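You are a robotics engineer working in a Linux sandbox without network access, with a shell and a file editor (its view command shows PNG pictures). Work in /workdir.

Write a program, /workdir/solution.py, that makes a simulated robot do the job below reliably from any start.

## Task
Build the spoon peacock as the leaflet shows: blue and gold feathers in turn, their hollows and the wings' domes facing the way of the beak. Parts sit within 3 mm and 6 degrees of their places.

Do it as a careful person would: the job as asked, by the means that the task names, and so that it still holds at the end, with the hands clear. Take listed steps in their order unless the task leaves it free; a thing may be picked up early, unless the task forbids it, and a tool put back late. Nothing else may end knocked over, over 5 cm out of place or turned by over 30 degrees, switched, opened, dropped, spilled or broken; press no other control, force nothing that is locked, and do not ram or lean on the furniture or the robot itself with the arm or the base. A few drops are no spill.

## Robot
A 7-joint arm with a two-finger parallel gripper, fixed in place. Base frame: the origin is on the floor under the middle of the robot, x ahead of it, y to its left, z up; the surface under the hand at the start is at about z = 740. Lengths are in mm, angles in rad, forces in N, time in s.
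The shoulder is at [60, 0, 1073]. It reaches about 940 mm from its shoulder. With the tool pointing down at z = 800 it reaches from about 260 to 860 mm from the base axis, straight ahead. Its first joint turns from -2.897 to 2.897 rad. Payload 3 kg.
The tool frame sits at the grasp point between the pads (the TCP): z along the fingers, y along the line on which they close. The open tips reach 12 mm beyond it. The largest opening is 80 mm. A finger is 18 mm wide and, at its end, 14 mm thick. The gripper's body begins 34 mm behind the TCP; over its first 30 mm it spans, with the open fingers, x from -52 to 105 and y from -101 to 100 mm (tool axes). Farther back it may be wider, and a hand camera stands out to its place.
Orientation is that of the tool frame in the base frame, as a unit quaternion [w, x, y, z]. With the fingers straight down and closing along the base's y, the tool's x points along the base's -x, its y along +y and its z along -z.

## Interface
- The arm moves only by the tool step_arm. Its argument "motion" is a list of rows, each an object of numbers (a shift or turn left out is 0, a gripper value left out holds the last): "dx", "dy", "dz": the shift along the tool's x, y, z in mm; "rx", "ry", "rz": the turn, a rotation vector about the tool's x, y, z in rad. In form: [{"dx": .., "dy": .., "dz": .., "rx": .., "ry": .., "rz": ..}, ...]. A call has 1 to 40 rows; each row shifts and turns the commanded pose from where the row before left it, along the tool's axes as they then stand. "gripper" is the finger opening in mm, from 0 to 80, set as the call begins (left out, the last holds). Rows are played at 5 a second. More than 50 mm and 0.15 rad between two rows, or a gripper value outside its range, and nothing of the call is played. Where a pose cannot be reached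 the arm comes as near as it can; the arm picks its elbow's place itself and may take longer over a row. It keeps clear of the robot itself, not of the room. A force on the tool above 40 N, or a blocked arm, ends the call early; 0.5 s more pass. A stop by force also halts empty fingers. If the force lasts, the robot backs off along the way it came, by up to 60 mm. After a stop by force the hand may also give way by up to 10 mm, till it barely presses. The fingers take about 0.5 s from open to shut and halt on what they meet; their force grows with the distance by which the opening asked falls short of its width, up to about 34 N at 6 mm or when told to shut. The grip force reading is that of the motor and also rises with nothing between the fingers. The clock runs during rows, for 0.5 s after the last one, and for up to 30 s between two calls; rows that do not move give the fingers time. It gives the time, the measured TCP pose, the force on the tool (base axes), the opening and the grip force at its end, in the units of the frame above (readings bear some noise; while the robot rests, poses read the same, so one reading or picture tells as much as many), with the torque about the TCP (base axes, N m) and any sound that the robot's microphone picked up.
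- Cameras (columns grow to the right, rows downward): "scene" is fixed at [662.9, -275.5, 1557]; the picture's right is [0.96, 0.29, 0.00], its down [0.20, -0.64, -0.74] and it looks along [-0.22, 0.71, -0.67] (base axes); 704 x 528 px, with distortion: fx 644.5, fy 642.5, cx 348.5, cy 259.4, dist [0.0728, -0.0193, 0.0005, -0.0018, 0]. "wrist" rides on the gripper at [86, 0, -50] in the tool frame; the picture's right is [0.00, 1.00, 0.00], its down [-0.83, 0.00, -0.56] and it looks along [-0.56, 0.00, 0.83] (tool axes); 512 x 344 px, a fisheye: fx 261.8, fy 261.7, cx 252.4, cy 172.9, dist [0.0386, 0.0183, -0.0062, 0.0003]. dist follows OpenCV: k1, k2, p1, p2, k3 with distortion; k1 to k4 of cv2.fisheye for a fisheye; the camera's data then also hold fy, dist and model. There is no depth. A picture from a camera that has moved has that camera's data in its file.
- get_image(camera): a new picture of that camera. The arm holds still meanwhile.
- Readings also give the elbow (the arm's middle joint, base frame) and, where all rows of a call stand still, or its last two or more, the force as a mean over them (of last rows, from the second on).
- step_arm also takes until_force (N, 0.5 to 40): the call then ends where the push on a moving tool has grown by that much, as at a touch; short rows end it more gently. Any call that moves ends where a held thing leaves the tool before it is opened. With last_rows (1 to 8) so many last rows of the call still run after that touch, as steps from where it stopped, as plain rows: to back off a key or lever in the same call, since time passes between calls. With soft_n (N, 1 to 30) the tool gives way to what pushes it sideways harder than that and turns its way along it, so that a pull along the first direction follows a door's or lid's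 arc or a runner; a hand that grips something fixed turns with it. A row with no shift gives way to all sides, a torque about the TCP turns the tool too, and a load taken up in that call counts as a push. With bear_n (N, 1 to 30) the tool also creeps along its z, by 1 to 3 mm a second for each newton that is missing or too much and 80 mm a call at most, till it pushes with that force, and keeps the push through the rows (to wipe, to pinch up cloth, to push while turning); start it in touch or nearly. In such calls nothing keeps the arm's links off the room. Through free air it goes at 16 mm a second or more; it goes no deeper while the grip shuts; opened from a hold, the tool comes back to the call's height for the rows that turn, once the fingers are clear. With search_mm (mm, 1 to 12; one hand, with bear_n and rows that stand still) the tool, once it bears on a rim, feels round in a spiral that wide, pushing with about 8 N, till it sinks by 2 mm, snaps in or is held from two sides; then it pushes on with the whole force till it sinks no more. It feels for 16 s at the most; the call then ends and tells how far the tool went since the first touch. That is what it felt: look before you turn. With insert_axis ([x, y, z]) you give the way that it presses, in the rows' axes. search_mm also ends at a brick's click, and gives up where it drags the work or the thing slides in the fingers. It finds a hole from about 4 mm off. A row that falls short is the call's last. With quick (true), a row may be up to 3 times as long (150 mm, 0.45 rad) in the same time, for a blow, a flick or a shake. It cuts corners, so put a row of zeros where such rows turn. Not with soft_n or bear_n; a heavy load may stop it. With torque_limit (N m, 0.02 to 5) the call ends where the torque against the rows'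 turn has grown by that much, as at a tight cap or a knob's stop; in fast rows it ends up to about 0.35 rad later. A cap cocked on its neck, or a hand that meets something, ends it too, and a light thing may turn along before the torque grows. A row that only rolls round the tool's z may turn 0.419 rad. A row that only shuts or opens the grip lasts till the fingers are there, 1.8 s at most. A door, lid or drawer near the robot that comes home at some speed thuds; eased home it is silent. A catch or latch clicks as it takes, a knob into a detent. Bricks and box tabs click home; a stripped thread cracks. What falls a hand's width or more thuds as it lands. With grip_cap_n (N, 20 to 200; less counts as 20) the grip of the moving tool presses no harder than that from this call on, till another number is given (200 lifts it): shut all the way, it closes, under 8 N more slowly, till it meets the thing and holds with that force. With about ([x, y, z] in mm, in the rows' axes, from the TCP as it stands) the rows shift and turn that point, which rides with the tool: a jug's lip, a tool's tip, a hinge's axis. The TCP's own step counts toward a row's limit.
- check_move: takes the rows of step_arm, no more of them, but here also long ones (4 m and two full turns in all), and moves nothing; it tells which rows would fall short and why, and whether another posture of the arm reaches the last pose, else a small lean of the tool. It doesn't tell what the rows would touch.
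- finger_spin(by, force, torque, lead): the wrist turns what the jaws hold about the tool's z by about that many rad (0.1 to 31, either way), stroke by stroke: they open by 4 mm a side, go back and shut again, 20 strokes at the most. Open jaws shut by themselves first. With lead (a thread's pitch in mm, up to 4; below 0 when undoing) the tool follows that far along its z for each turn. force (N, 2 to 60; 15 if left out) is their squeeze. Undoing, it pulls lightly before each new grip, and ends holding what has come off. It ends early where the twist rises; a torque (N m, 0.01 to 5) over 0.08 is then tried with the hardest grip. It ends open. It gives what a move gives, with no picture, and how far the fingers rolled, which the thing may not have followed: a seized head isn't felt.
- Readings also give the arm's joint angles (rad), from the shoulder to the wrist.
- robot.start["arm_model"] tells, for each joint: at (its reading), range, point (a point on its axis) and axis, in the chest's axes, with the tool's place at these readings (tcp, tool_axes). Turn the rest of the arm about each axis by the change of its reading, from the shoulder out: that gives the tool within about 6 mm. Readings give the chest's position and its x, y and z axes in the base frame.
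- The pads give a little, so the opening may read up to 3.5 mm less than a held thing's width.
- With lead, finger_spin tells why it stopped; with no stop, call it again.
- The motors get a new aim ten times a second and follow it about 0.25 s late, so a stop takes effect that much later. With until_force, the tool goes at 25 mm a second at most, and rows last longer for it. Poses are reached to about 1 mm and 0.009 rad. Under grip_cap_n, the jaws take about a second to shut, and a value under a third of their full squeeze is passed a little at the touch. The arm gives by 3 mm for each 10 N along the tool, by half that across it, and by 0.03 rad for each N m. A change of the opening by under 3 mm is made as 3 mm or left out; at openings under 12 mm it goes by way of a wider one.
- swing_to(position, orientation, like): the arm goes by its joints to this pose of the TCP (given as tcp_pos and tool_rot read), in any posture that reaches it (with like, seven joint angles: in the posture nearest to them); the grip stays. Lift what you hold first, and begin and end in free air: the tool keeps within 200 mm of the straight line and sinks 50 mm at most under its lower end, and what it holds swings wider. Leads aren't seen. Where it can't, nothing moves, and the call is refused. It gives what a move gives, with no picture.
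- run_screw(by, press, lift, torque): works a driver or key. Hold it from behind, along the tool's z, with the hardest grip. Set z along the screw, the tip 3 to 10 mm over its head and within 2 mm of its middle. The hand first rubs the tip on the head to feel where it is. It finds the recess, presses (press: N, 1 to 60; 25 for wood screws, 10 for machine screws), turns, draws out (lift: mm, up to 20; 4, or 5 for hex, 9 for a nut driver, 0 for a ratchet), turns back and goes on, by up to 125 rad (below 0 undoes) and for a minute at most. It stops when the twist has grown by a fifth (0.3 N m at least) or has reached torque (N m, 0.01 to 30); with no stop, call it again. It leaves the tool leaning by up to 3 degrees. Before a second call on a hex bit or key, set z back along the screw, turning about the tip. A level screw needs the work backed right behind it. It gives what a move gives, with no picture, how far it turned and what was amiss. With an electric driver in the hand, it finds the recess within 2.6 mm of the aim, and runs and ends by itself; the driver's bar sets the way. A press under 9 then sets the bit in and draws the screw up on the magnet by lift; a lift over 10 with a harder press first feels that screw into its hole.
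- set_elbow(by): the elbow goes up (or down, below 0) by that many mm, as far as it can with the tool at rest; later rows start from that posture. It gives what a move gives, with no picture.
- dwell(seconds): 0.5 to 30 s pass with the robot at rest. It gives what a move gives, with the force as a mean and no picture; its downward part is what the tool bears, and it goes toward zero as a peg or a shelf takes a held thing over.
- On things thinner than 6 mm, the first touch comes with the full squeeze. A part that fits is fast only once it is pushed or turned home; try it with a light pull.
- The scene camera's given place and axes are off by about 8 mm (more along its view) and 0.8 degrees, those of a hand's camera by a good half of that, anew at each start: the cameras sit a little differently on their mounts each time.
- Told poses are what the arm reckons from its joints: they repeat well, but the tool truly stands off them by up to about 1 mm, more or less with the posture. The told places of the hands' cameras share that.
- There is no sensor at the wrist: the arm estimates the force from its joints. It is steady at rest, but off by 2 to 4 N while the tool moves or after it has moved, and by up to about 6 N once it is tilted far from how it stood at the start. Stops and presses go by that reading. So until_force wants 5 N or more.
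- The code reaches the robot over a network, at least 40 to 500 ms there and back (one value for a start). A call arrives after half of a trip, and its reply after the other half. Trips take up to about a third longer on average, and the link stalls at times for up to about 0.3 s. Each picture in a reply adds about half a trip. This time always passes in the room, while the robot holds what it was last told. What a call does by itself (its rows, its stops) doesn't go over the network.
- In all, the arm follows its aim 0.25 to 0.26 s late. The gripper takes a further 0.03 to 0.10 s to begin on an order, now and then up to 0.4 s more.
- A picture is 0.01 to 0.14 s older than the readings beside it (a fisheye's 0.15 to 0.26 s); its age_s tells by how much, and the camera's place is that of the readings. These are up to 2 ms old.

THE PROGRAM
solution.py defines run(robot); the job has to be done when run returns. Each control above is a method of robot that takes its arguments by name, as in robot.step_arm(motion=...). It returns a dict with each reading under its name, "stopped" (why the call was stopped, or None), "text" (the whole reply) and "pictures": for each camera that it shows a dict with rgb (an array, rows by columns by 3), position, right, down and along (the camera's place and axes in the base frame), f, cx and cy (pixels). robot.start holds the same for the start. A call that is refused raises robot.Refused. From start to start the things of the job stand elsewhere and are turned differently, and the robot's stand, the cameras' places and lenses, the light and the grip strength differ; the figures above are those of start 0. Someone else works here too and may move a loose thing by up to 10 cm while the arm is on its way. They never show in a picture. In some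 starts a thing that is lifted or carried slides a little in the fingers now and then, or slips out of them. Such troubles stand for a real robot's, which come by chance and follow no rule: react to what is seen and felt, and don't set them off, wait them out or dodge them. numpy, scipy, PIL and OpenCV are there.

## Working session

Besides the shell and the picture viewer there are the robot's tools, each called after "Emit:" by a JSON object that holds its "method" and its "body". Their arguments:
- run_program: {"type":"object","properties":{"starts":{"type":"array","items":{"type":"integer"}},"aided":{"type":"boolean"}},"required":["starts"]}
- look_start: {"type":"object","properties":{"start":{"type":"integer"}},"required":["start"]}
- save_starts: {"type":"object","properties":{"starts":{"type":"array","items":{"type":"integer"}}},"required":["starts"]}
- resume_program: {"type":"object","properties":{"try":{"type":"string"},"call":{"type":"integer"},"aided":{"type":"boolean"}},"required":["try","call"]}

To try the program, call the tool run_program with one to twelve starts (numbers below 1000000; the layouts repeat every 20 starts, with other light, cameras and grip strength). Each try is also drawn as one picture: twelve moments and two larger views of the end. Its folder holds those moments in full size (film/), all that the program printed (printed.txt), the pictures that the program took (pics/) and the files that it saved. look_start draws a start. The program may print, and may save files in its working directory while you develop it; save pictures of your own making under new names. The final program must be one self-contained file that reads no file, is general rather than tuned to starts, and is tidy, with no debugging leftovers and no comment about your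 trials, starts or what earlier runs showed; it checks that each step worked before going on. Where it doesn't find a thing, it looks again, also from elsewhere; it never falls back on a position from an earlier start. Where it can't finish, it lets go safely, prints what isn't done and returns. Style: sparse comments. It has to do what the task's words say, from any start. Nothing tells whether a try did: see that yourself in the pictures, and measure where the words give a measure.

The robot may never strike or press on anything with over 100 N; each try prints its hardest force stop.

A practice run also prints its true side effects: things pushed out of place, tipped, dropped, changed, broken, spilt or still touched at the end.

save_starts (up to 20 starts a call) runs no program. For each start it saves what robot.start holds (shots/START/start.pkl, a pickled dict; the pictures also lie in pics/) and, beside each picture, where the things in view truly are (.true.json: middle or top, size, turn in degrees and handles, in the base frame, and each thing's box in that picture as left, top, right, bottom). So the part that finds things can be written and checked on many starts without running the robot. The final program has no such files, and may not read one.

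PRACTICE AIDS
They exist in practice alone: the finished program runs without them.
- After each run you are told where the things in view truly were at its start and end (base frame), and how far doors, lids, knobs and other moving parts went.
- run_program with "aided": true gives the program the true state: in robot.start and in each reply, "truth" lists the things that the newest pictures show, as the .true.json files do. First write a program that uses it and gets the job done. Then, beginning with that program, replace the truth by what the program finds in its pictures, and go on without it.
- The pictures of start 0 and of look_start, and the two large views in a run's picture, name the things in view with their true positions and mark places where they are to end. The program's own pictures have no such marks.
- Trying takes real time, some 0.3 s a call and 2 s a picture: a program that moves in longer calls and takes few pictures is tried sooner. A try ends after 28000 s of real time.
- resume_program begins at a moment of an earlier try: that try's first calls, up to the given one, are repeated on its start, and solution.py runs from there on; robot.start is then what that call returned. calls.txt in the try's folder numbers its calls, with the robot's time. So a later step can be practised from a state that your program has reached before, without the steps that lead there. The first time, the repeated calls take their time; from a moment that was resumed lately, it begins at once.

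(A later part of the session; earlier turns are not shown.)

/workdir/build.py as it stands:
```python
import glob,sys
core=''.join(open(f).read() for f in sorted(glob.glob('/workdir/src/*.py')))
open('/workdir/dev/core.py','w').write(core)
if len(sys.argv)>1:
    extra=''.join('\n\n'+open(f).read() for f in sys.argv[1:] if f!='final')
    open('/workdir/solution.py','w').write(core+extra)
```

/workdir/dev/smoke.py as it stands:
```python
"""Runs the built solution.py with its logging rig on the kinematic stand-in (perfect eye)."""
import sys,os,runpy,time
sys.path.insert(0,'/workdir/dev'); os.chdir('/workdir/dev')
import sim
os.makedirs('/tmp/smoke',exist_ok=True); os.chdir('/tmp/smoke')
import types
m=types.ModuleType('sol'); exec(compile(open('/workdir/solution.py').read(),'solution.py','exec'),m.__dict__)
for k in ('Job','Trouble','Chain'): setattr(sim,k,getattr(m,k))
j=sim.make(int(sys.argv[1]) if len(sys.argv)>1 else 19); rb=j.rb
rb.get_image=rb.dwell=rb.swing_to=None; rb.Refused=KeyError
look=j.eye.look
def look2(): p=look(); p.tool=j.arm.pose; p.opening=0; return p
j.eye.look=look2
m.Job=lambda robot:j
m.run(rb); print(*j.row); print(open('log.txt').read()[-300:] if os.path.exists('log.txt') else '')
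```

View /workdir/runs/033_start212/film.png

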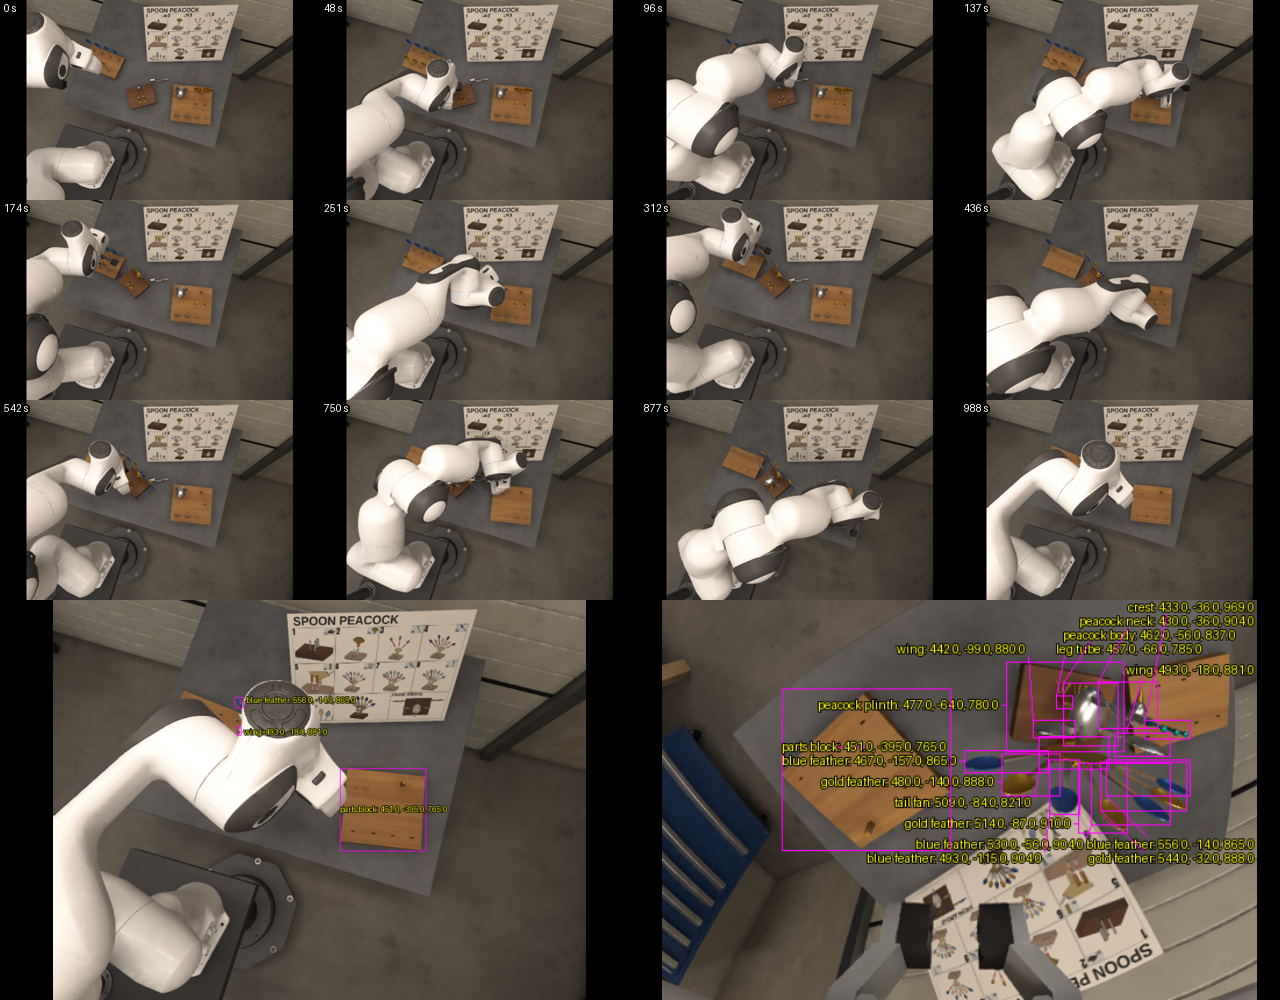

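```bash
cd /workdir; cp solution.py solution_033.py.bak; ls runs/033_start212 runs/033_start212/film; ls runs/033_start212/pics | wc -l; tail -30 runs/033_start212/calls.txt | cut -c1-220
```

```text
runs/033_start212:
calls.txt
film
film.png
pics
printed.txt
solution.py

runs/033_start212/film:
00_0s.png
01_48s.png
02_96s.png
03_137s.png
04_174s.png
05_251s.png
06_312s.png
07_436s.png
08_542s.png
09_750s.png
10_877s.png
11_988s.png
358
508 933.5 s step_arm
509 935.9 s step_arm
510 936.1 s get_image
511 943.0 s step_arm
512 943.3 s get_image
513 945.5 s step_arm
514 945.7 s get_image
515 947.4 s step_arm
516 948.8 s step_arm
517 951.2 s step_arm
518 951.4 s get_image
519 953.5 s step_arm
520 953.8 s get_image
521 955.4 s step_arm
522 955.7 s get_image
523 957.1 s step_arm
524 958.6 s step_arm
525 960.4 s step_arm
526 964.6 s step_arm
527 964.9 s get_image
528 968.5 s step_arm
529 968.7 s get_image
530 972.8 s step_arm
531 974.3 s set_elbow
532 974.5 s get_image
533 978.1 s step_arm
534 978.4 s get_image
535 980.9 s step_arm
536 981.2 s get_image
537 987.6 s step_arm
```

```bash
cd /workdir && ls runs/033_start212/pics | tail -24; sed -n 215,362p src/i_handle.py
```

```text
555_wrist.json
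555_wrist.png
560_wrist.json
560_wrist.png
562_wrist.json
562_wrist.png
564_wrist.json
564_wrist.png
568_wrist.json
568_wrist.png
570_wrist.json
570_wrist.png
572_wrist.json
572_wrist.png
577_wrist.json
577_wrist.png
579_wrist.json
579_wrist.png
583_wrist.json
583_wrist.png
585_wrist.json
585_wrist.png
587_wrist.json
587_wrist.png
        if plan is None:
            return self.study(self.plinth)
        self.site = plan[1][-1]
        self.move_plinth(*plan)

    def move_plinth(self, grip, way):
        arm, plinth = self.arm, self.plinth
        lift = 0 if self.body.rides(plinth) else 7
        self.take(plinth, grip)
        poses = [raised(pose, lift) @ grip.pose for pose in way]
        there, steps = False, poses[::2 if lift else 1] + poses[-1:] * 2
        with suppress(Slipped):
            arm.go(poses[0], step=3)
            there = all(arm.play(steps[k:k + 5]) for k in range(0, len(steps), 5))
        with suppress(Slipped):
            arm.go(raised(arm.aim, poses[0][2, 3] - lift - arm.aim[2, 3]), step=2, until_force=20)
        arm.release(grip.opening, None)
        plinth.pose = shift(*plinth.pose[:2, 3], way[0][2, 3]) @ rz(bearing(plinth.pose[:, 0]))
        arm.go(arm.aim @ shift(z=-50))
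        self.study(plinth)
        if not there:
            raise Trouble("the plinth did not get to its place")

    # ------------------------------------------------------------ the steps

    def park(self, part):
        """Lays a loose part aside if the tail would grow over it."""
        if self.access(part) < 0.3:
            grip, beds = self.parking(part)
            self.pick(part, grip)
            self.lay(part, beds)

    def make_room(self, part):
        """Moves the plinth out of the hand's way or, where that does not help, draws a lying part into the open."""
        if part.place:
            return self.set_plinth()
        part.snags += 1
        plan = part.snags % 2 and self.plinth_aside(part)
        if plan:
            self.move_plinth(*plan)
            self.forget(part)
        else:
            self.rake(part)

    def seated(self, part):
        return part in self.room.things and part.place is part.seat and part.offset(part.seat)[2] < 2

    def advance(self, part, failures):
        """Takes the part one place further."""
        if part.place is part.seat:
            self.press(part)
        else:
            if self.arm.held is not part:
                plan = self.plan(part, failures)
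                if plan is None or not part.place and failures % 4 == 3:
                    return self.make_room(part)
                part.goal, failures = plan[1], 0
                self.pick(part, plan[0])
            unsure = part.unsure and part.goal.depth
            if unsure:
                self.inspect(part)
            if unsure or failures:
                part.goal = (self.plan(part, failures) or (None, part.goal))[1]
            if not part.goal.depth:
                return self.lay(part, [part.goal])
            self.insert(part, part.goal, failures)
        if self.study(part) < 0.3:
            raise self.lose(part, "is not where it was put")

    def look_over(self):
        """Looks whether all that can come loose is still in its seat."""
        pictures = self.look_at(apply(self.plinth.pose, (0, 0, 130)), 260, ((-45, 15), (0, 30), (45, 15)))
        self.refit(pictures, self.plinth)
        for part in self.parts:
            if part.kind not in ("fan", "tube") and self.refit(pictures, part) < 0.3 and self.study(part) < 0.3:
                raise self.lose(part, "has left its seat")

    def unload(self):
        """Sets down what the hand holds."""
        arm, part = self.arm, self.arm.held
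        beds = self.beds(part) if isinstance(part, Part) else []
        with suppress(NoWay):
            return self.lay(part, ranked(beds, [self.rate_at(part, bed)[-1] for bed in beds]))
        arm.go(raised(arm.aim, TABLE - 3 - lowest(part.shape, part.pose)), step=5, until_force=8)
        arm.release(min(arm.opening + 14, 80), None)
        self.forget(part)
        arm.go(arm.aim @ shift(z=-45), step=15)

    def attempt(self, step, *arguments, ready=False):
        """Runs a step, unless ready only once everything has been found; returns whether it worked."""
        try:
            if not ready:
                self.take_stock()
            step(*arguments)
            return True
        except Slipped as slip:
            print(slip)
            if self.arm.held:
                self.attempt(self.unload, ready=True)
            else:
                self.forget(slip.thing)
        except (Trouble, ValueError) as trouble:
            print(trouble)
            self.stale |= isinstance(trouble, Moved)
        return False

    def build(self):
        if not any(self.attempt(self.set_plinth) for _ in range(6)):
            return
        for _ in range(3):
            self.attempt(self.park, self.neck)
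            if self.arm.held:
                self.attempt(self.unload, ready=True)
        tries, failures = Counter(), 0
        while max(tries.values(), default=0) < 30 and self.losses < 5:
            part, held = next((p for p in self.parts if not self.seated(p)), None), self.arm.held
            displaced = np.linalg.norm((self.plinth.pose - self.site)[:2] * (100, 100, 0, 1)) > 30
            tries[part] += 1
            if held not in (None, part):
                self.attempt(self.unload, ready=True)
            elif self.stale:
                self.attempt(self.take_stock)
            elif part and part.place and not held and displaced:
                self.attempt(self.set_plinth)
            elif part:
                worked = self.attempt(self.advance, part, failures)
                failures = 0 if worked else 1 if self.arm.held is not held else failures + 1
            elif self.attempt(self.look_over):
                return

    def finish(self):
        """Empties the hand, draws it back and tells what is not done."""
        for _ in range(3):
            if self.arm.held:
                self.attempt(self.unload, ready=True)
        self.attempt(self.arm.travel, rz(bearing(self.finder.centre)) @ hand((430, 0, TABLE + 380), 180), ready=True)
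        missing = [part.name for part in self.parts if not self.seated(part)]
        print("Not in place: " + ", ".join(missing) if missing else "The peacock is built.")


def run(robot):
    job = Job(robot)
    try:
        job.build()
    except robot.Refused as refusal:
        print("a call was refused:", refusal)
    finally:
        job.finish()
```

```bash
cd /workdir && sed -n 1,214p src/i_handle.py
```

```text
    # ------------------------------------------------------------ handling

    def righted(self, thing, grip):
        """The pose that the jaws give a part with play: it keeps only its turn about their line."""
        if not isinstance(thing, Part) or not thing.place:
            return thing.pose
        offset, closing = thing.offset(thing.place), grip.pose[:3, 1]
        offset[3:] = closing * (closing @ offset[3:])
        return thing.place.pose @ thing.pivot @ twist(offset) @ inv(thing.pivot)

    def take(self, thing, grip):
        """Looks from above, looks again from close, and closes the fingers on the thing."""
        arm = self.arm

        def before(distance):
            return self.righted(thing, grip) @ grip.pose @ shift(z=-distance)

        top = max(apply(t.pose, t.shape.corners)[:, 2].max() for t in self.group(thing.stack()[0]))
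        if abs(arm.opening - grip.opening) > 2.5:
            arm.grip(grip.opening)
        above = [raised(before(30), max(15, top + 35 - before(30)[2, 3])), raised(before(30), 15)]
        grip.cost += 3  # Should this fail, another grip is preferred.
        arm.reach([*self.usable(above, 8, 0.05), before(45)])
        pictures = [self.eye.look()]
        self.refit(pictures, thing)
        if arm.go(before(30), step=15, until_force=10):
            pictures.append(self.eye.look())
            self.refit(pictures, thing)
            if arm.creep([raised(before(distance), 2 * grip.low) for distance in (10, 0)], tolerance=0.7):
                if grip.low:
                    arm.go(raised(arm.aim, -9), step=1, until_force=8)
                    arm.go(arm.pose)
                thing.pose = self.righted(thing, grip)
                if arm.seize(thing, grip.width):
                    thing.local = twist(untwist(thing.local @ grip.pose) * (1, 0, 1, 0, 1, 0)) @ inv(grip.pose)
                    return
                arm.grip(grip.opening)
        arm.go(arm.aim @ shift(z=-40), step=15)
        raise self.lose(thing, "did not get between the fingers")

    def pick(self, part, grip):
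        """Takes the part and draws it out of its place; lets go again if the holder does not stay behind."""
        arm, place = self.arm, part.place
        self.take(part, grip)
        start, part.place, part.unsure, part.trust = arm.aim, None, place is None, 0.05
        part.grips.append(Grip(inv(part.local), grip.width, grip.opening))
        part.down, part.picks = -arm.pose[2, :3], part.picks + 1
        way = place.pose[:3, 2] if place else EYE[2, :3]
        lift = place.depth if place else 0
        arm.play([shift(*way * height) @ start for height in [*np.arange(4, lift + 8, 4), lift + 15] + [lift + 26] * 2])
        try:
            if place:
                self.refit([self.eye.look()], place.owner)
        except Moved:
            arm.go(start, step=4, until_force=10)
            self.let_go(part, place)
            raise

    def let_go(self, part, place):
        self.arm.go(self.arm.pose)
        self.arm.release(part.grips[-1].opening, place.owner)
        if place.depth:
            part.stand(part.seat if place.key == part.seat.key else place)
        else:
            part.pose = self.room.settled(part.shape, part.pose, 10)
            part.lie(self.room)
        self.arm.go(self.arm.aim @ shift(z=-45), step=15)

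    def lay(self, part, beds):
        goals = [bed.pose @ inv(part.local) for bed in beds]
        index = self.arm.reach([raised(goal, 25) for goal in goals])
        self.arm.go(raised(goals[index], -3.5), step=5, until_force=8)
        self.let_go(part, beds[index])
        self.forget(part)

    def rake(self, part):
        arm = self.arm
        pose, move = self.raking(part)
        arm.grip(0)
        arm.travel(pose @ shift(z=-30))
        arm.go(raised(pose, 7), step=10, until_force=10)
        arm.go(raised(pose, -7), step=1.5, until_force=8)
        arm.go(raised(arm.pose, -2.5))
        start = arm.aim
        arm.go(shift(*move) @ start, step=5, until_force=14)
        part.pose = shift(*(arm.pose - start)[:2, 3]) @ part.pose
        self.forget(part)
        arm.go(raised(arm.pose, 6), raised(arm.pose, 6) @ shift(z=-30), step=10)

    def fit_held(self, picture, part, swing):
        """Fits the part in the fingers, also as if it had slid downward. Returns how far its tip is from where it was."""
        start, results = part.local, []
        down = unit((part.down - self.arm.pose[2, :3]) * (1, 0, 1))
        roll = 6 if self.arm.width > 20 else 0.9  # A bowl that is held by its rim can roll.
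        for slide in (0, 2, 6, 10, 14, 18):
            part.local = shift(*down * slide) @ start
            spread = (0.7, 0.9, 2.5, 2, 1.5 * swing, roll) if slide else (0.4, 0.5, 0.4, 1.2, swing, 0.7)
            pivot = inv(part.local) @ ry(np.degrees(np.arctan2(down[0], down[2])))
            score = self.eye.fit([picture], {part: (spread, pivot)})[0]
            results.append((score - part.trust * np.sign(slide), part.local))
        part.local = max(results, key=lambda result: result[0])[1]
        return np.linalg.norm(apply(part.local, part.tip) - apply(start, part.tip))

    def inspect(self, part):
        """Measures how the part sits in the fingers, with the white leaflet behind it where that is in reach."""
        arm, sheet = self.arm, self.leaflet.pose
        tip = apply(part.local, part.tip)
        options = []
        spots = itertools.product((-130, -60, 0, 60, 130), (70, 130))
        for (x, height), lean, distance in itertools.product(spots, range(0, 61, 15), (60, 110, 170)):
            tool = sheet @ hand((0, 0, 0), -90, lean)
            sight = tool[:3, :3] @ unit(tip - self.eye.mount[:3, 3])
            spot = apply(sheet, (x, height / np.tan(np.radians(60)), height))
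            tool = shift(*(spot - distance * sight - apply(tool, tip))) @ tool
            if sight[2] < -0.15:
                hang = 250 * (1 - (tool @ part.local)[2, 2])
                options.append((distance + hang + abs(x) / 3 + np.linalg.norm((tool - arm.pose)[:3, 3]) / 4, tool))
        poses = [tool for _, tool in sorted(options, key=lambda option: option[0])]
        steps = [shift(*sheet[:3, :3] @ step) for step in ((0, 0, 0), (13, 0, 17), (-13, 0, 32))]
        poses = (pose for pose in self.usable(poses, 26) if len(list(self.usable(steps @ pose, 15))) == 3)
        try:
            arm.reach(itertools.islice(poses, 0, 12, 4))
        except NoWay:
            steps = []
        pose, pictures = arm.aim, [self.eye.look()]
        for step in steps[1:]:
            arm.go(step @ pose)
            pictures.append(self.eye.look())
        # The print moves from picture to picture and the part does not, so the brightest of them wipes the print out.
        blank = Picture({**pictures[0].lens, "rgb": np.max([p.rgb for p in pictures], axis=0)}, arm.pose, arm.opening)
        if self.fit_held(blank, part, 1.3) > 3:
            self.eye.fit([blank], {part: self.slack(part)})
        if part.tang:
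            shape, part.shape = part.shape, part.tang
            self.eye.fit([blank], {part: ((0, 0, 0, 0.3, 1.5, 0), inv(part.local))})
            part.shape = shape
        part.grips[-1].pose, arm.width, part.unsure = inv(part.local), arm.opening, False

    def insert(self, part, place, failures):
        """Brings the part over its place by eye and pushes it in.

        The camera is poor at telling how far off the tip is. The height at which a miss is stopped tells that.
        """
        arm, measured = self.arm, part.local
        sight = unit(apply(measured, part.tip) - self.eye.mount[:3, 3])
        steepness = -sight @ measured[:3, 2]

        def over(height):
            return place.pose @ shift(z=height) @ inv(part.local)

        arm.travel(over(place.depth + 28))
        pictures = [self.eye.look()]
        self.refit(pictures, place.owner)
        slid = abs(arm.opening - arm.width) > 0.35 or not failures and self.fit_held(pictures[0], part, 0.6) > 4
        part.local, part.unsure = measured, True
        if slid:
            part.trust = 0
            raise Trouble(f"the {part.name} seems to have slid in the fingers")
        tries = AROUND if part.kind in ("tube", "body") else [ASIDE[part.misses[place.key] % len(ASIDE)]]
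        if arm.go(over(place.depth + 11), step=5 if part.trust else 2, until_force=10):
            self.refit(pictures + [self.eye.look()], place.owner)
            for aside in tries:
                part.local = shift(*measured[:3, :2] @ aside) @ measured
                free = arm.creep([over(place.depth + gap) for gap in (5.5, 1.5)], apply(part.local, part.tip))
                if free:
                    self.push(part, place)
                if part.offset(place)[2] < max(place.drop + 2.5, place.depth - 5.5):
                    return self.let_go(part, place)
                if not free or aside is tries[-1]:
                    break
                arm.go(raised(arm.pose, 6), step=3)
        error = part.offset(place)[2] - place.depth
        if part.tang and place is part.seat:
            error = max(error, 0)
        part.local = shift(*error * (sight / steepness if steepness > 0.5 else -measured[:3, 2])) @ measured
        part.trust = 0.12
        part.misses[place.key] += 1
        self.withdraw(part, place)
        raise Trouble(f"the {part.name} did not go in")

    def push(self, part, place):
        """Pushes the held part in by stages, and watches whether the place gives way."""
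        arm, height = self.arm, part.offset(place)[2]
        for stage in range(3):
            entering = height > place.depth - 2.5
            goal = place.depth - 5.5 - place.push / 2 if entering else place.drop - place.push
            arm.go(shift(*place.pose[:3, 2] * (goal - height)) @ arm.aim, step=1.2 if entering else 3,
                   until_force=8 + 2 * place.push)
            try:
                self.refit([self.eye.look()], place.owner, 1.5)
            except Moved:
                self.withdraw(part, place)
                raise
            height = part.offset(place)[2]
            if not place.drop + 1.5 < height < place.depth - 2.5:
                break

    def withdraw(self, part, place):
        rise = max(10, place.depth + 26 - part.offset(place)[2])
        self.arm.go(shift(*place.pose[:3, 2] * rise) @ self.arm.aim, step=6)

    def press(self, part):
        """Takes a part that stands too high in its seat and pushes it home."""
        grip = part.grips[(self.rate_at(part) * self.rate_at(part, part.seat)).argmax()]
        self.take(part, grip)
        part.grips.append(grip)
        self.push(part, Place(part.seat.owner, part.seat.local, part.seat.depth + 20, part.seat.push + 1))
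        self.let_go(part, part.seat)

    def set_plinth(self):
        """Brings the plinth to where the hand has room for all that is left to do."""
        self.site = self.plinth.pose
        plan = self.plinth_plan()
```

```bash
cd /workdir && cat src/g_job.py
```

```text
# ---------------------------------------------------------------- the job

TABLE = 740.0


class Job:
    def __init__(self, robot):
        shapes = make_shapes()
        self.room = Room(TABLE)
        self.arm = Arm(robot, self.room)
        self.eye = Eye(robot, self.arm, self.room)
        self.block, self.rack, self.plinth, self.leaflet = (
            Thing(name, shapes[name]) for name in ("block", "rack", "plinth", "leaflet"))
        self.parts = make_parts(shapes, self.block, self.rack, self.plinth)
        self.body, self.neck = self.parts[-5], self.parts[-2]
        self.stale, self.surveys, self.losses, self.site = True, 0, 0, None
        self.random = np.random.default_rng(0)
        camera = robot.start["pictures"]["scene"]
        ahead = camera["position"] + camera["along"] * (TABLE - camera["position"][2]) / camera["along"][2]
        self.finder = Finder(self.eye, 620 * unit(ahead[:2]))

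    def group(self, thing):
        return [thing] + [p for p in self.parts if p is not thing and p.rides(thing)]

    def slack(self, thing, scale=1.0):
        if thing is self.leaflet:
            return np.multiply((8, 3, 1, 0.5, 0.2, 1.2), scale), EYE
        if thing.parent is self.arm:
            return np.multiply((0.6, 0.5, 0.6, 1.2, 0.6, 0.7), scale), inv(thing.local)
        if isinstance(thing, Part) and thing.place and thing.place.depth < 2:
            return np.multiply((1.5, 1.5, 0.1, 0.1, 0.1, 0.1), scale), thing.pivot
        if isinstance(thing, Part) and thing.place:
            return np.multiply((0.25, 0.25, 0.3) + (thing.play,) * 3, scale), thing.pivot
        if isinstance(thing, Part):
            pivot = shift(*apply(thing.pose, thing.shape.middle)) @ rz(bearing(thing.pose[:, 2]))
            return np.multiply((1.5, 1.5, 0.2, 1.5, 0.25, 1.5), scale), inv(thing.pose) @ pivot
        return level(2 * scale, scale, 0.3)

    # ------------------------------------------------------------ looking

    def usable(self, poses, gap=25, spare=0.15):
        """Those of the poses that the arm reaches with room to spare."""
        arm = self.arm
        q, rooms = arm.chain.postures(np.array(poses))
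        cloud, load = self.room.cloud(arm.carried()), arm.load()
        for pose, room, balls in zip(poses, rooms, arm.chain.balls(q)):
            off_base = np.hypot(*apply(pose, (114, 0, -80))[:2]) > 200
            if off_base and room > spare and self.room.clearance([pose], arm.opening, cloud, balls[None], load)[0] > gap:
                yield pose

    def view(self, point, distance, yaw, lean):
        """The tool's pose for a look at the point; at yaw 0 the camera is on the robot's side."""
        tool = hand((0, 0, 0), bearing(point) + 180 + yaw, lean)
        camera = tool @ self.eye.mount
        return shift(*(point - camera[:3, 3] - distance * camera[:3, 2])) @ tool

    def look_at(self, point, distance, angles):
        changes = sorted(itertools.product((0, 0.5), (0, 40, 80, 140), (0, 15, -15, 30, -28)),
                         key=lambda change: np.abs(change) @ (6, 1 / 45, 1 / 15))
        pictures = []
        for yaw, lean in angles:
            poses = [self.view(point, distance + more, yaw - yaw * less, lean + back) for less, more, back in changes]
            with suppress(NoWay):
                self.arm.reach(itertools.islice(self.usable(poses), 0, 10, 3))
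                pictures.append(self.eye.look())
        return pictures

    def sweep(self, rings):
        arm, pictures = self.arm, []
        arm.go(raised(arm.aim, max(0, TABLE + 400 - arm.aim[2, 3])))
        way = np.sign(bearing(self.finder.centre) - bearing(arm.aim[:2, 3])) or 1
        for reach, lean, angles in rings:
            for angle in angles:
                arm.travel(rz(bearing(self.finder.centre) + way * angle) @ hand((reach, 0, TABLE + 400), 180, lean))
                pictures.append(self.eye.look())
            way = -way
        return pictures

    def choose(self, pictures, thing, candidates, scale=3):
        """Takes the candidate pose whose edges show best."""
        results = []
        for merit, thing.pose in candidates:
            if merit > 0.7 * candidates[0][0]:
                self.eye.fit(pictures, {thing: self.slack(thing, scale)})
                results.append((merit + np.mean([self.eye.score(pictures, [t]) for t in self.group(thing)]), thing.pose))
        thing.pose = max(results, key=lambda result: result[0])[1]

    def survey(self):
        """Finds the boards and the leaflet: anywhere at first, and later near where they were."""
        self.surveys += 1
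        aside = (0, 8, -8)[self.surveys % 3 - 1]
        pictures = self.sweep(((520, -24, np.add((-45, -15, 15, 45), aside)), (700, -10, np.add((-32, 0, 32), aside))))
        boards = [self.block, self.rack, self.plinth]
        if self.eye.doubt:
            self.room.things.clear()
            for k, board in enumerate(boards):
                self.room.things += self.group(board)
                self.choose(pictures, board, self.finder.boards(pictures, board, self.finder.centre, 720))
                self.eye.fit(pictures, {b: self.slack(b, 3) for b in boards[:k + 1]}, False, 1.0, 5)
            self.room.things.append(self.leaflet)
            self.choose(pictures, self.leaflet, self.finder.sheet(pictures), 2)
            self.calibrate()
        else:
            for thing in boards + [self.leaflet]:
                self.recover(pictures, thing)
        self.room.stakes += [corner for b in boards for corner in apply(b.pose, b.shape.corners[:8])]
        self.room.stakes += list(apply(self.leaflet.pose, [(-210, 0, 0), (210, 0, 0)]))
        return pictures

    def recover(self, pictures, thing):
        """Finds a board or the leaflet that may have been moved a little."""
        last, things = thing.pose, self.room.things
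        self.room.things = [t for t in things if not t.rides(thing)]
        found = self.finder.sheet(pictures) if thing is self.leaflet else self.finder.boards(pictures, thing, last[:2, 3], 170)
        self.room.things = things
        aligned = -0.3 if thing is self.plinth else 0.5  # The plinth can swing round in the fingers.
        poses = [pose for _, pose in found
                 if np.linalg.norm((pose - last)[:2, 3]) < 170 and pose[:, 0] @ last[:, 0] > aligned]
        self.choose(pictures, thing, [(1, pose) for pose in [last] + poses])
        if self.eye.score(pictures, [thing]) < 0.25:
            thing.pose = last
            raise Moved(f"the {thing.name} was not found")

    def calibrate(self):
        """Finds how the camera sits on the hand, from close looks at the block and the plinth."""
        pictures, slacks = [], {}
        for board in (self.block, self.plinth):
            pictures += self.look_at(apply(board.pose, (0, 0, 45)), 215, ((-60, 0), (0, -30), (80, 0), (0, 10)))
            slacks[board] = self.slack(board, 2)
        self.eye.fit(pictures, slacks, False, 1.0, 10)
        slacks.update({p: self.slack(p) for p in self.parts if p.parent is self.block})
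        if min(self.eye.fit(pictures, slacks, False, 1.0)[:2]) < 0.5:
            raise Moved("the boards are not where they seemed to be")
        self.eye.doubt = 0.0

    def refit(self, pictures, thing, scale=1.0, slacks=()):
        """Fits a thing, and what bears it, where it was last seen."""
        stack = thing.stack()
        for part in stack[1:]:
            part.local = part.rest
        scores = self.eye.fit(pictures, {**{t: self.slack(t, scale) for t in stack}, **dict(slacks)})
        if max(scores[0] - 0.05, self.eye.score(pictures, stack)) < (0.25 if isinstance(stack[0], Part) else 0.35):
            raise self.lose(stack[0], "is not where it was")
        return scores[len(stack) - 1]

    def forget(self, thing):
        """Has a part, or else all the boards, looked for again."""
        if isinstance(thing, Part):
            self.room.things.remove(thing)
        else:
            self.stale = True

    def lose(self, thing, why):
        """Forgets where the thing is, and returns the trouble to raise."""
        self.forget(thing)
        return (Trouble if isinstance(thing, Part) else Moved)(f"the {thing.name} {why}")

    def study(self, thing):
        """Measures a standing thing and what it stands on, from two sides. Returns how well it showed."""
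        middle = apply(thing.pose, (thing.shape.corners.min(0) + thing.shape.corners.max(0)) / 2)
        pictures = self.look_at(middle, 185, ((-40, 0), (40, 10)))
        if thing.parent is None:
            return self.refit(pictures, thing, 1.5)
        places = [thing.place]
        if thing.fallen and thing.kind in ("feather", "wing"):
            edge_on = (bearing(thing.pose[:, 0]) - bearing(middle) + 90) % 180 - 90
            pictures += self.look_at(middle, 160, ((edge_on, 0), (edge_on - 180 * np.sign(edge_on), 0)))
            places.append(thing.place.turned(180))
        spread, pivot = self.slack(thing, 1.3)
        spread[2], results = min(2, thing.place.depth / 5), []
        for place, height in itertools.product(places, np.arange(0, thing.place.depth, 7)):
            thing.stand(place, shift(z=height))
            score = self.refit(pictures, thing, 1, {thing: (spread, pivot)})
            results.append((score - 0.06 * np.sign(height), place, thing.local))
        score, thing.place, thing.rest = max(results, key=lambda result: result[0])
        thing.local = thing.rest
        return score

    def find_standing(self, part, reach):
        """Looks whether the part stands in a place that is within reach of where it was last seen."""
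        last = part.pose
        for place in [part.seat] + self.perches(part):
            offset = part.offset(place)
            near = min(np.hypot(*offset[:2]), np.linalg.norm((last - place.pose)[:2, 3])) < reach
            if near and np.linalg.norm(offset[3:]) < 20 + reach:
                part.stand(place)
                self.room.things.append(part)
                if self.study(part) > 0.4:
                    return True
                self.room.things.remove(part)
                part.parent, part.local, part.place = None, last, None
        return False

    def find_lying(self, part, spot):
        """The best match for the part in close looks at a spot: its merit and pose.

        Where the blot that it makes does not tell how a bulky part lies, its edges are tried in every turn.
        """
        spot = np.r_[spot[:2], self.room.ground(spot[None])]
        pictures = self.look_at(spot, 200, ((0, -30), (65, -5), (-65, -5)))
        last, rests = part.pose, RESTS[part.kind]
        found = self.finder.strays(pictures, part, rests, spot, 75, 1.5) if len(pictures) > 1 else []
        if not found or found[0][0] <= 0:
            return 0.0, last
        found = [(merit, pose) for merit, pose in found if merit > 0.5 * found[0][0]]
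        blots = {round(lowest(part.shape, pose)): (merit, pose) for merit, pose in found[::-1]}
        guesses = found[:4 + 2 * len(rests)]
        guesses += [(merit, self.room.settled(part.shape, pose, 12 if part.kind == "body" else 36)) for merit, pose in guesses]
        guesses += [(found[0][0], last)] * int(np.linalg.norm(apply(last, part.shape.middle) - spot) < 50)
        results = self.match(pictures, part, guesses, (9, 9, 0, 0, 0, 3))
        for turns, slack in (([rz(yaw) @ rest for rest in rests for yaw in range(0, 360, 20)], (10, 10, 0, 0, 0, 8)),
                             (map(frame, Rotation.random(250, self.random).as_matrix()), (10, 10, 7, 10, 10, 10))):
            if part.kind in ("fan", "body") and max(merit for merit, _ in results) < SURE[part.kind]:
                guesses = [(merit, shift(*apply(pose, part.shape.middle)[:2] - apply(way, part.shape.middle)[:2],
                                         bed - lowest(part.shape, way)) @ way)
                           for way in turns for bed, (merit, pose) in blots.items()]
                results += self.match(pictures, part, guesses, slack)
        return max(results, key=lambda result: result[0])

    def match(self, pictures, part, guesses, slack):
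        """Refines the best of the guesses (merit and pose) at how a part lies."""
        for count in (24, 8):
            scores = []
            for k, (merit, part.pose) in enumerate(guesses):
                self.eye.search(pictures, part, slack, self.slack(part)[1])
                scores.append(self.eye.score(pictures, [part]) + merit / 2)
                guesses[k] = merit, part.pose
            guesses, slack = ranked(guesses, scores, count), np.maximum(slack, (0, 0, 3, 4, 1, 4)) * 0.7
        results = []
        for merit, part.pose in guesses:
            self.eye.fit(pictures, {part: self.slack(part, 3)})
            free, part.pose = part.pose, self.room.settled(part.shape, part.pose, 12)
            for propped in (0, 1, 3):
                part.pose = free if propped == 3 else part.pose
                spread, pivot = self.slack(part)
                score = self.eye.fit(pictures, {part: (spread + propped * np.array((0, 0, 1, 1.2, 1.2, 0)), pivot)})[0]
                results.append((score + merit / 2 - 0.02 * propped - self.doubt(pictures, part), part.pose))
        return results

    def doubt(self, pictures, part):
        """What speaks against a lying pose: it floats, it sinks in, its colour is off or one picture alone shows it."""
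        points, (spot, channels) = apply(part.pose, part.shape.corners), TINTS.get(part.name, (None, None))
        gap = (points[:, 2] - self.room.ground(points)).min()
        pale = spot is not None and self.eye.tint(pictures, apply(part.pose, spot), channels) < 0.45
        second = sorted(self.eye.score([picture], [part]) for picture in pictures)[-2]
        return 0.02 * max(gap - 1, 0) + 0.04 * max(-gap - 1, 0) + 0.3 * pale + max(0.25 - second, 0)

    def spots(self, part, pictures):
        """Spots that are worth a closer look: around where the part was last seen, or anywhere in the pictures."""
        def marked(pictures, centre, reach, count):
            for _, pose in self.finder.strays(pictures, part, RESTS[part.kind][:3], centre, reach, 2.5):
                spot = apply(pose, part.shape.middle)
                if count and all(np.linalg.norm((spot - other)[:2]) > 50 for other in part.searched):
                    count -= 1
                    part.searched.append(spot)
                    yield spot

        last = apply(part.pose, part.shape.middle)
        if TABLE < last[2] < TABLE + 60:
            yield last
        if pictures:
            yield from self.finder.specks(pictures) if part is self.neck else []
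            yield from marked(pictures, np.r_[self.finder.centre, 0], 600, 6)
        else:
            last[2] = TABLE
            yield from marked(self.look_at(last, 330, ((0, -30), (65, -10), (-65, -10))), last, 280, 5)

    def find(self, part, pictures):
        if self.find_standing(part, 25):
            return
        last, results, sure = part.pose, [(0.0, EYE)], SURE.get(part.kind, 0.8)
        for spot in self.spots(part, pictures):
            merit, part.pose = self.find_lying(part, spot)
            results.append((merit, part.pose))
            if 0.6 * sure < merit < sure:
                results.append(self.find_lying(part, apply(part.pose, part.shape.middle)))
            part.pose = last
            if max(merit, results[-1][0]) > sure:
                break
        merit, pose = max(results, key=lambda result: result[0])
        if merit > sure - 0.08 - 0.03 * self.losses:
            part.pose, part.fallen = pose, True
            part.lie(self.room)
            self.room.things.append(part)
        elif not (pictures and self.find_standing(part, 160)):
            self.losses += 1
            raise Moved(f"the {part.name} was not found")

    def take_stock(self):
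        """Finds whatever is not known to be where it was."""
        pictures = self.survey() if self.stale else []
        for part in self.parts:
            if part not in self.room.things:
                self.find(part, pictures)
                self.losses, part.searched = 0, []
        self.stale = False
```

```bash
cd /workdir && cat dev/dbg.py dev/run1.py; cat dev/lg.py | head -40
```

```text
import pickle, time, traceback, zlib, builtins
np.set_printoptions(precision=1,suppress=True,linewidth=220)
def rig(robot):
    j=Job(robot); a=j.arm; log=open('log.txt','w'); out=open('shots.pkl','wb'); st=dict(n=0,calls=0,truth=[],t0=time.time())
    pickle.dump(robot.start,out)
    def say(*x): builtins.print(f"{a.reading['time']:6.1f} c{st['calls']}",*x,file=log,flush=True)
    j.say=say; j.st=st
    for name in ('step_arm','get_image','set_elbow','dwell','swing_to'):
        def mk(f,name):
            def g(**k):
                r=f(**k); st['calls']+=1
                if r.get('truth'): st['truth']=r['truth']
                if name=='step_arm':
                    odd=[l for l in r['text'].split('\n') if 'sound' in l or 'heard' in l or 'out of reach' in l]
                    if r['stopped'] or odd: say('   !',r['stopped'],str(odd)[:200],'F',r['force'],'open',r['opening'])
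                return r
            return g
        setattr(robot,name,mk(getattr(robot,name),name))
    look=j.eye.look
    def look2():
        p=look(); p.n=st['n']; st['n']+=1
        pickle.dump(dict(data=p.lens,tool=p.tool,opening=p.opening,truth=st['truth'],mount=j.eye.mount,read={k:v for k,v in a.reading.items() if k!='pictures'},calls=st['calls'],
            things=[(t.name,t.pose,t.rides(a)) for t in j.room.things]),out); out.flush(); return p
    j.eye.look=look2
    fit=j.eye.fit
    def fit2(pictures,slacks,*x,**k):
        b={t:t.local for t in slacks}; r=fit(pictures,slacks,*x,**k)
        if len(pictures)<5 and not st.get('mute'): say('   fit',[getattr(p,'n','c') for p in pictures],*[f'{t.name} {s:.2f} {untwist(inv(b[t])@t.local)}' for t,s in zip(slacks,r)])
        return r
    j.eye.fit=fit2
    push=j.push
    def push2(part,place):
        refit=j.refit
        def refit2(*x,**k):
            r=refit(*x,**k); say('     at',part.offset(place),'F',place.pose[:3,:3].T@a.force); return r
        j.refit=refit2
        try: return push(part,place)
        finally: del j.refit
    j.push=push2
    def truth(t):
        c=apply(t.pose,(t.shape.corners.min(0)+t.shape.corners.max(0))/2); T=[x for x in st['truth'] if t.name in x['name']]
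        if not T: return ''
        x=min(T,key=lambda x:np.linalg.norm(c-x['centre'])); return f"truth {apply(inv(j.plinth.pose),x['centre'])} off {t.pose[:3,:3].T@(x['centre']-c)} tilt {x['tilt']} vs {np.degrees(np.arccos(t.pose[2,2].clip(-1,1))):.1f}"
    j.truth=truth
    def wrap(o,name,after=None):
        f=getattr(o,name)
        def g(*x,**k):
            say(name,*[getattr(v,'name','') for v in x]); r=f(*x,**k)
            if after: after(r,*x)
            return r
        setattr(o,name,g)
    def state(p): return dict(parts=[(q.name,getattr(q.parent,'name',None),q.local) for q in j.parts])
    wrap(j,'survey'); wrap(j,'calibrate'); wrap(j,'find',lambda r,t,*x:say('  ',untwist(t.pose),truth(t)))
    wrap(j,'lay'); wrap(j,'press'); wrap(j,'withdraw'); wrap(j,'rake',lambda r,t:say('   raked to',t.pose[:3,3])); wrap(j,'unload'); wrap(j,'look_over')
    seize=a.seize
    def seize2(t,w):
        r=seize(t,w)
        if not r: say('   open',a.opening,'not',w)
        return r
    a.seize=seize2
    wrap(j,'set_plinth',lambda r:say('  ',untwist(j.plinth.pose)))
    wrap(j,'plan',lambda r,p,*x:say('   grip',p.grips.index(r[0]),'to',getattr(r[1].owner,'name',None),untwist(r[1].local)) if r else say('   grip none'))
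    wrap(j,'take',lambda r,t,g:say('   open',a.opening,'err',untwist(t.local@g.pose),'q',np.array(a.reading['joint angles']),'F',a.force))
    wrap(j,'inspect',lambda r,p:say('  ',truth(p),'open',a.opening,'vs grip',untwist(p.local@st['grip'].pose)))
    creep=a.creep
    def creep2(goals,point=(0,0,0),**k):
        go=a.go; tr=[]
        def go2(g,**kk):
            r=go(g,**kk); G=goals[min(len(tr),len(goals)-1)]; tr.append(G[:3,:3].T@(apply(G,point)-apply(a.pose,point))); return r
        a.go=go2
        try: r=creep(goals,point,**k)
        finally: del a.go
        say('   creep',*tr); return r
    a.creep=creep2
    def muted(name):
        f=getattr(j,name)
        def g(*x):
            st['mute']=1
            try: r=f(*x)
            finally: st['mute']=0
            say('   ',name,np.round(r,2)); return r
        setattr(j,name,g)
    muted('study'); muted('fit_held')
    fl=j.find_lying
    def fl2(p,spot):
        st['mute']=1; n=st['n']
        try: r=fl(p,spot)
        finally: st['mute']=0
        keep=p.pose; p.pose=r[1]; say('   lying',n,spot,round(r[0],2),r[1][2,:3],truth(p)); p.pose=keep; return r
    j.find_lying=fl2
    travel=a.travel
    def travel2(goal):
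        try: travel(goal)
        except Trouble as e:
            pickle.dump(dict(goal=goal,aim=a.aim,read={k:v for k,v in a.reading.items() if k!='pictures'},mount=j.eye.mount,things=[(t.name,t.pose,t.rides(a)) for t in j.room.things]),open(f"route{st['calls']}.pkl",'wb')); raise
        e=untwist(inv(a.aim)@a.pose)
        if np.linalg.norm(e[:3])>1.2: say('   drift',e)
    a.travel=travel2
    attempt=j.attempt
    def attempt2(step,*x,**k):
        def step2(*x):
            try: step(*x)
            except Trouble as e: say('TROUBLE',type(e).__name__,e,[f.name for f in traceback.extract_tb(e.__traceback__) if f.name not in('g','step2')],a.pose[:3,3]); raise
        return attempt(step2,*x,**k)
    j.attempt=attempt2
    take=j.take
    def take2(t,g): st['grip']=g; return take(t,g)
    j.take=take2
    wrap(j,'insert',lambda r,p,pl,m:say('  ',untwist(inv(pl.pose)@p.pose),'q',np.array(a.reading['joint angles']),'F',a.force))
    wrap(j,'study',lambda r,t:say('  ',t.offset(t.place) if getattr(t,'place',None) else '',truth(t)))
    seen=Counter()
    def quiet(*x):
        t=' '.join(map(str,x)); seen[t]+=1
        if seen[t]==1 and len(seen)<7 or t.startswith(('Not in','The pea','seated','Trace')): builtins.print(t[-330:])
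    globals()['print']=quiet
    return j
def guarded(j,f):
    try: f()
    except Exception as e:
        j.say(traceback.format_exc()); print('Trace',traceback.format_exc()[-300:])
    print('seated',sum(j.seated(p) for p in j.parts),'real',round(time.time()-j.st['t0']),'pictures',j.st['n'])
def run(robot):
    j=rig(robot)
    guarded(j,lambda:(j.build(),j.finish()))
import sys,re,glob
# lg.py run t0 t1 [regex to keep]
L=open(glob.glob(f'/workdir/runs/{sys.argv[1]}*')[0]+'/log.txt').read().split('\n'); t0,t1=float(sys.argv[2]),float(sys.argv[3])
keep=sys.argv[4] if len(sys.argv)>4 else r'TROUBLE|  at |  ! |truth|take |open |grip |NOT F|fit_held|drag|lay |press|survey'
last=''
for l in L:
    m=re.match(r'\s*([\d.]+) c(\d+) (.*)',l)
    if not m or not t0<=float(m[1])<=t1 or not re.search(keep,l): continue
    s=re.sub(r'\s+',' ',m[3]).replace('[ ','[').replace(' ]',']'); s=re.sub(r'-0\.(?=[ \]])','0',s); s=re.sub(r'\.(?=[ \]])','',s)
    s=re.sub(r'stopped in row (\d+): the force on the tool changed.*got \[\]',r'force row \1',s); s=re.sub(r' q \[.*?\]','',s)
    if s!=last: print(round(float(m[1])),s[:190])
    last=s
```

```bash
cd /workdir && python - <<'E'
from PIL import Image
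import glob
f=sorted(glob.glob('runs/033_start212/pics/*_wrist.png'))[-9:]
W=Image.new('RGB',(512*3,344*3))
for k,p in enumerate(f): W.paste(Image.open(p),(512*(k%3),344*(k//3)))
W.save('v/a.png'); print(f)
E
cat runs/033_start212/printed.txt; awk '{print $3,$4}' runs/033_start212/calls.txt | sort | uniq -c | head; head -3 runs/033_start212/calls.txt
```

```text
['runs/033_start212/pics/564_wrist.png', 'runs/033_start212/pics/568_wrist.png', 'runs/033_start212/pics/570_wrist.png', 'runs/033_start212/pics/572_wrist.png', 'runs/033_start212/pics/577_wrist.png', 'runs/033_start212/pics/579_wrist.png', 'runs/033_start212/pics/583_wrist.png', 'runs/033_start212/pics/585_wrist.png', 'runs/033_start212/pics/587_wrist.png']
Not in place: crest
    177 s get_image
      6 s set_elbow
    354 s step_arm
1 1.7 s step_arm
2 3.7 s step_arm
3 4.0 s get_image
```

View /workdir/v/a.png

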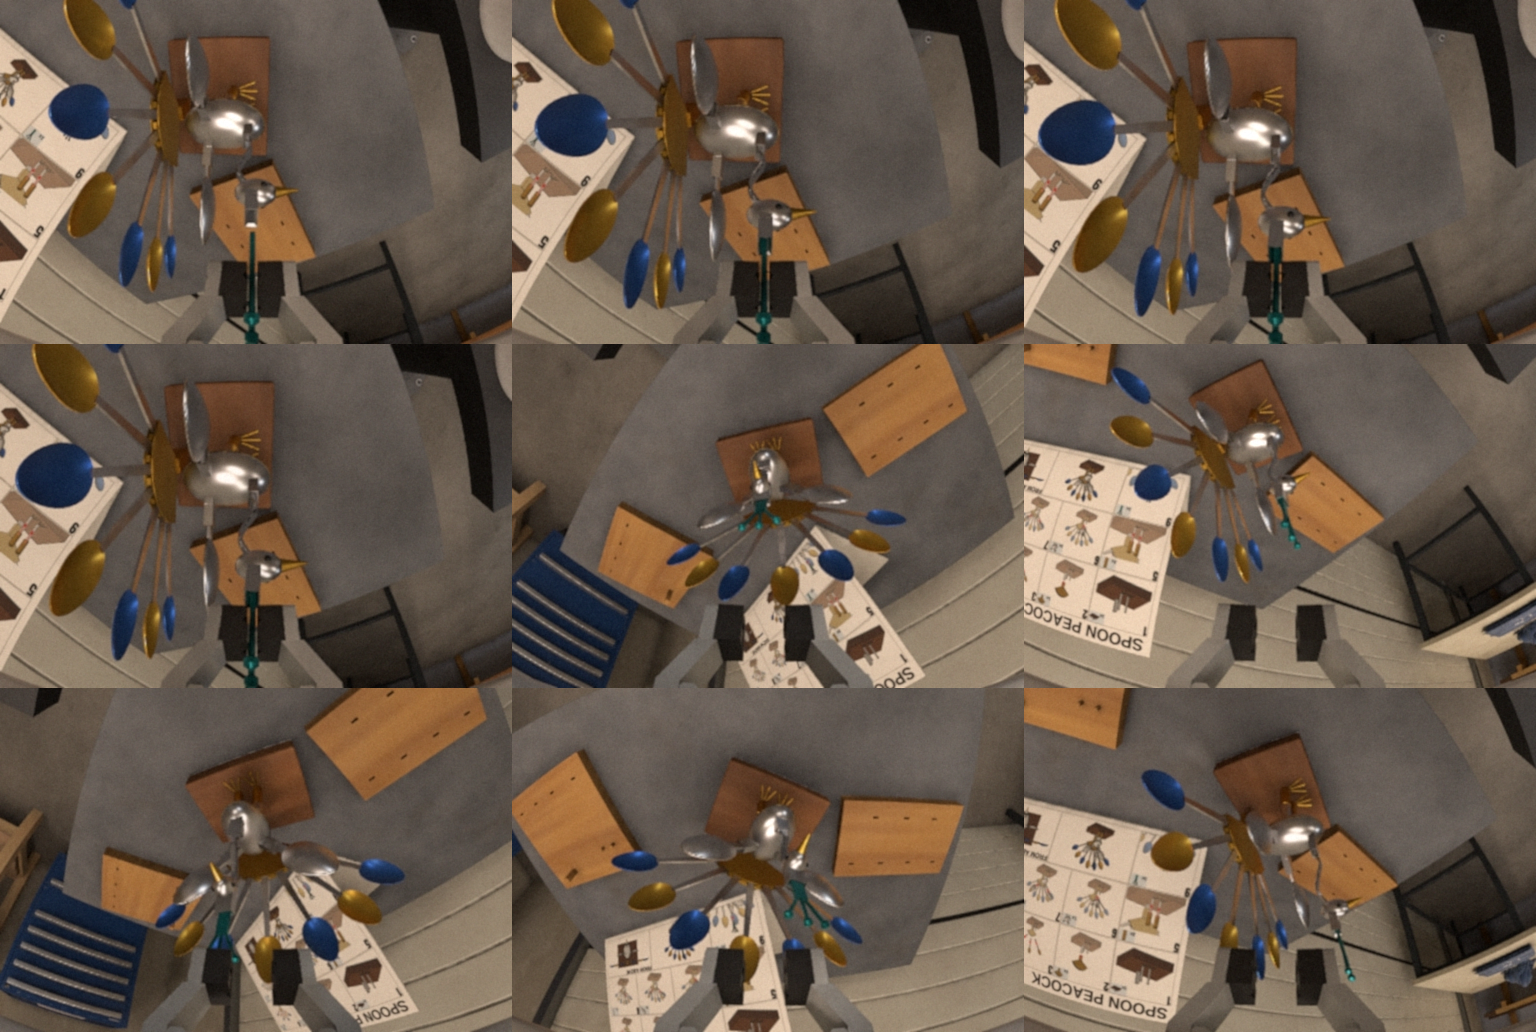

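```bash
cd /workdir && python build.py dev/dbg.py dev/run1.py && python dev/smoke.py 2>&1 | head -3
```

```text
The peacock is built.
seated 15 real 20 pictures 171
pl fa0 fe0 fe0 fe0 fe0 fe0 fe0 fe0 tu1 tu4 bo2 wi0 wi2 ne6>r ne1 cr0
```

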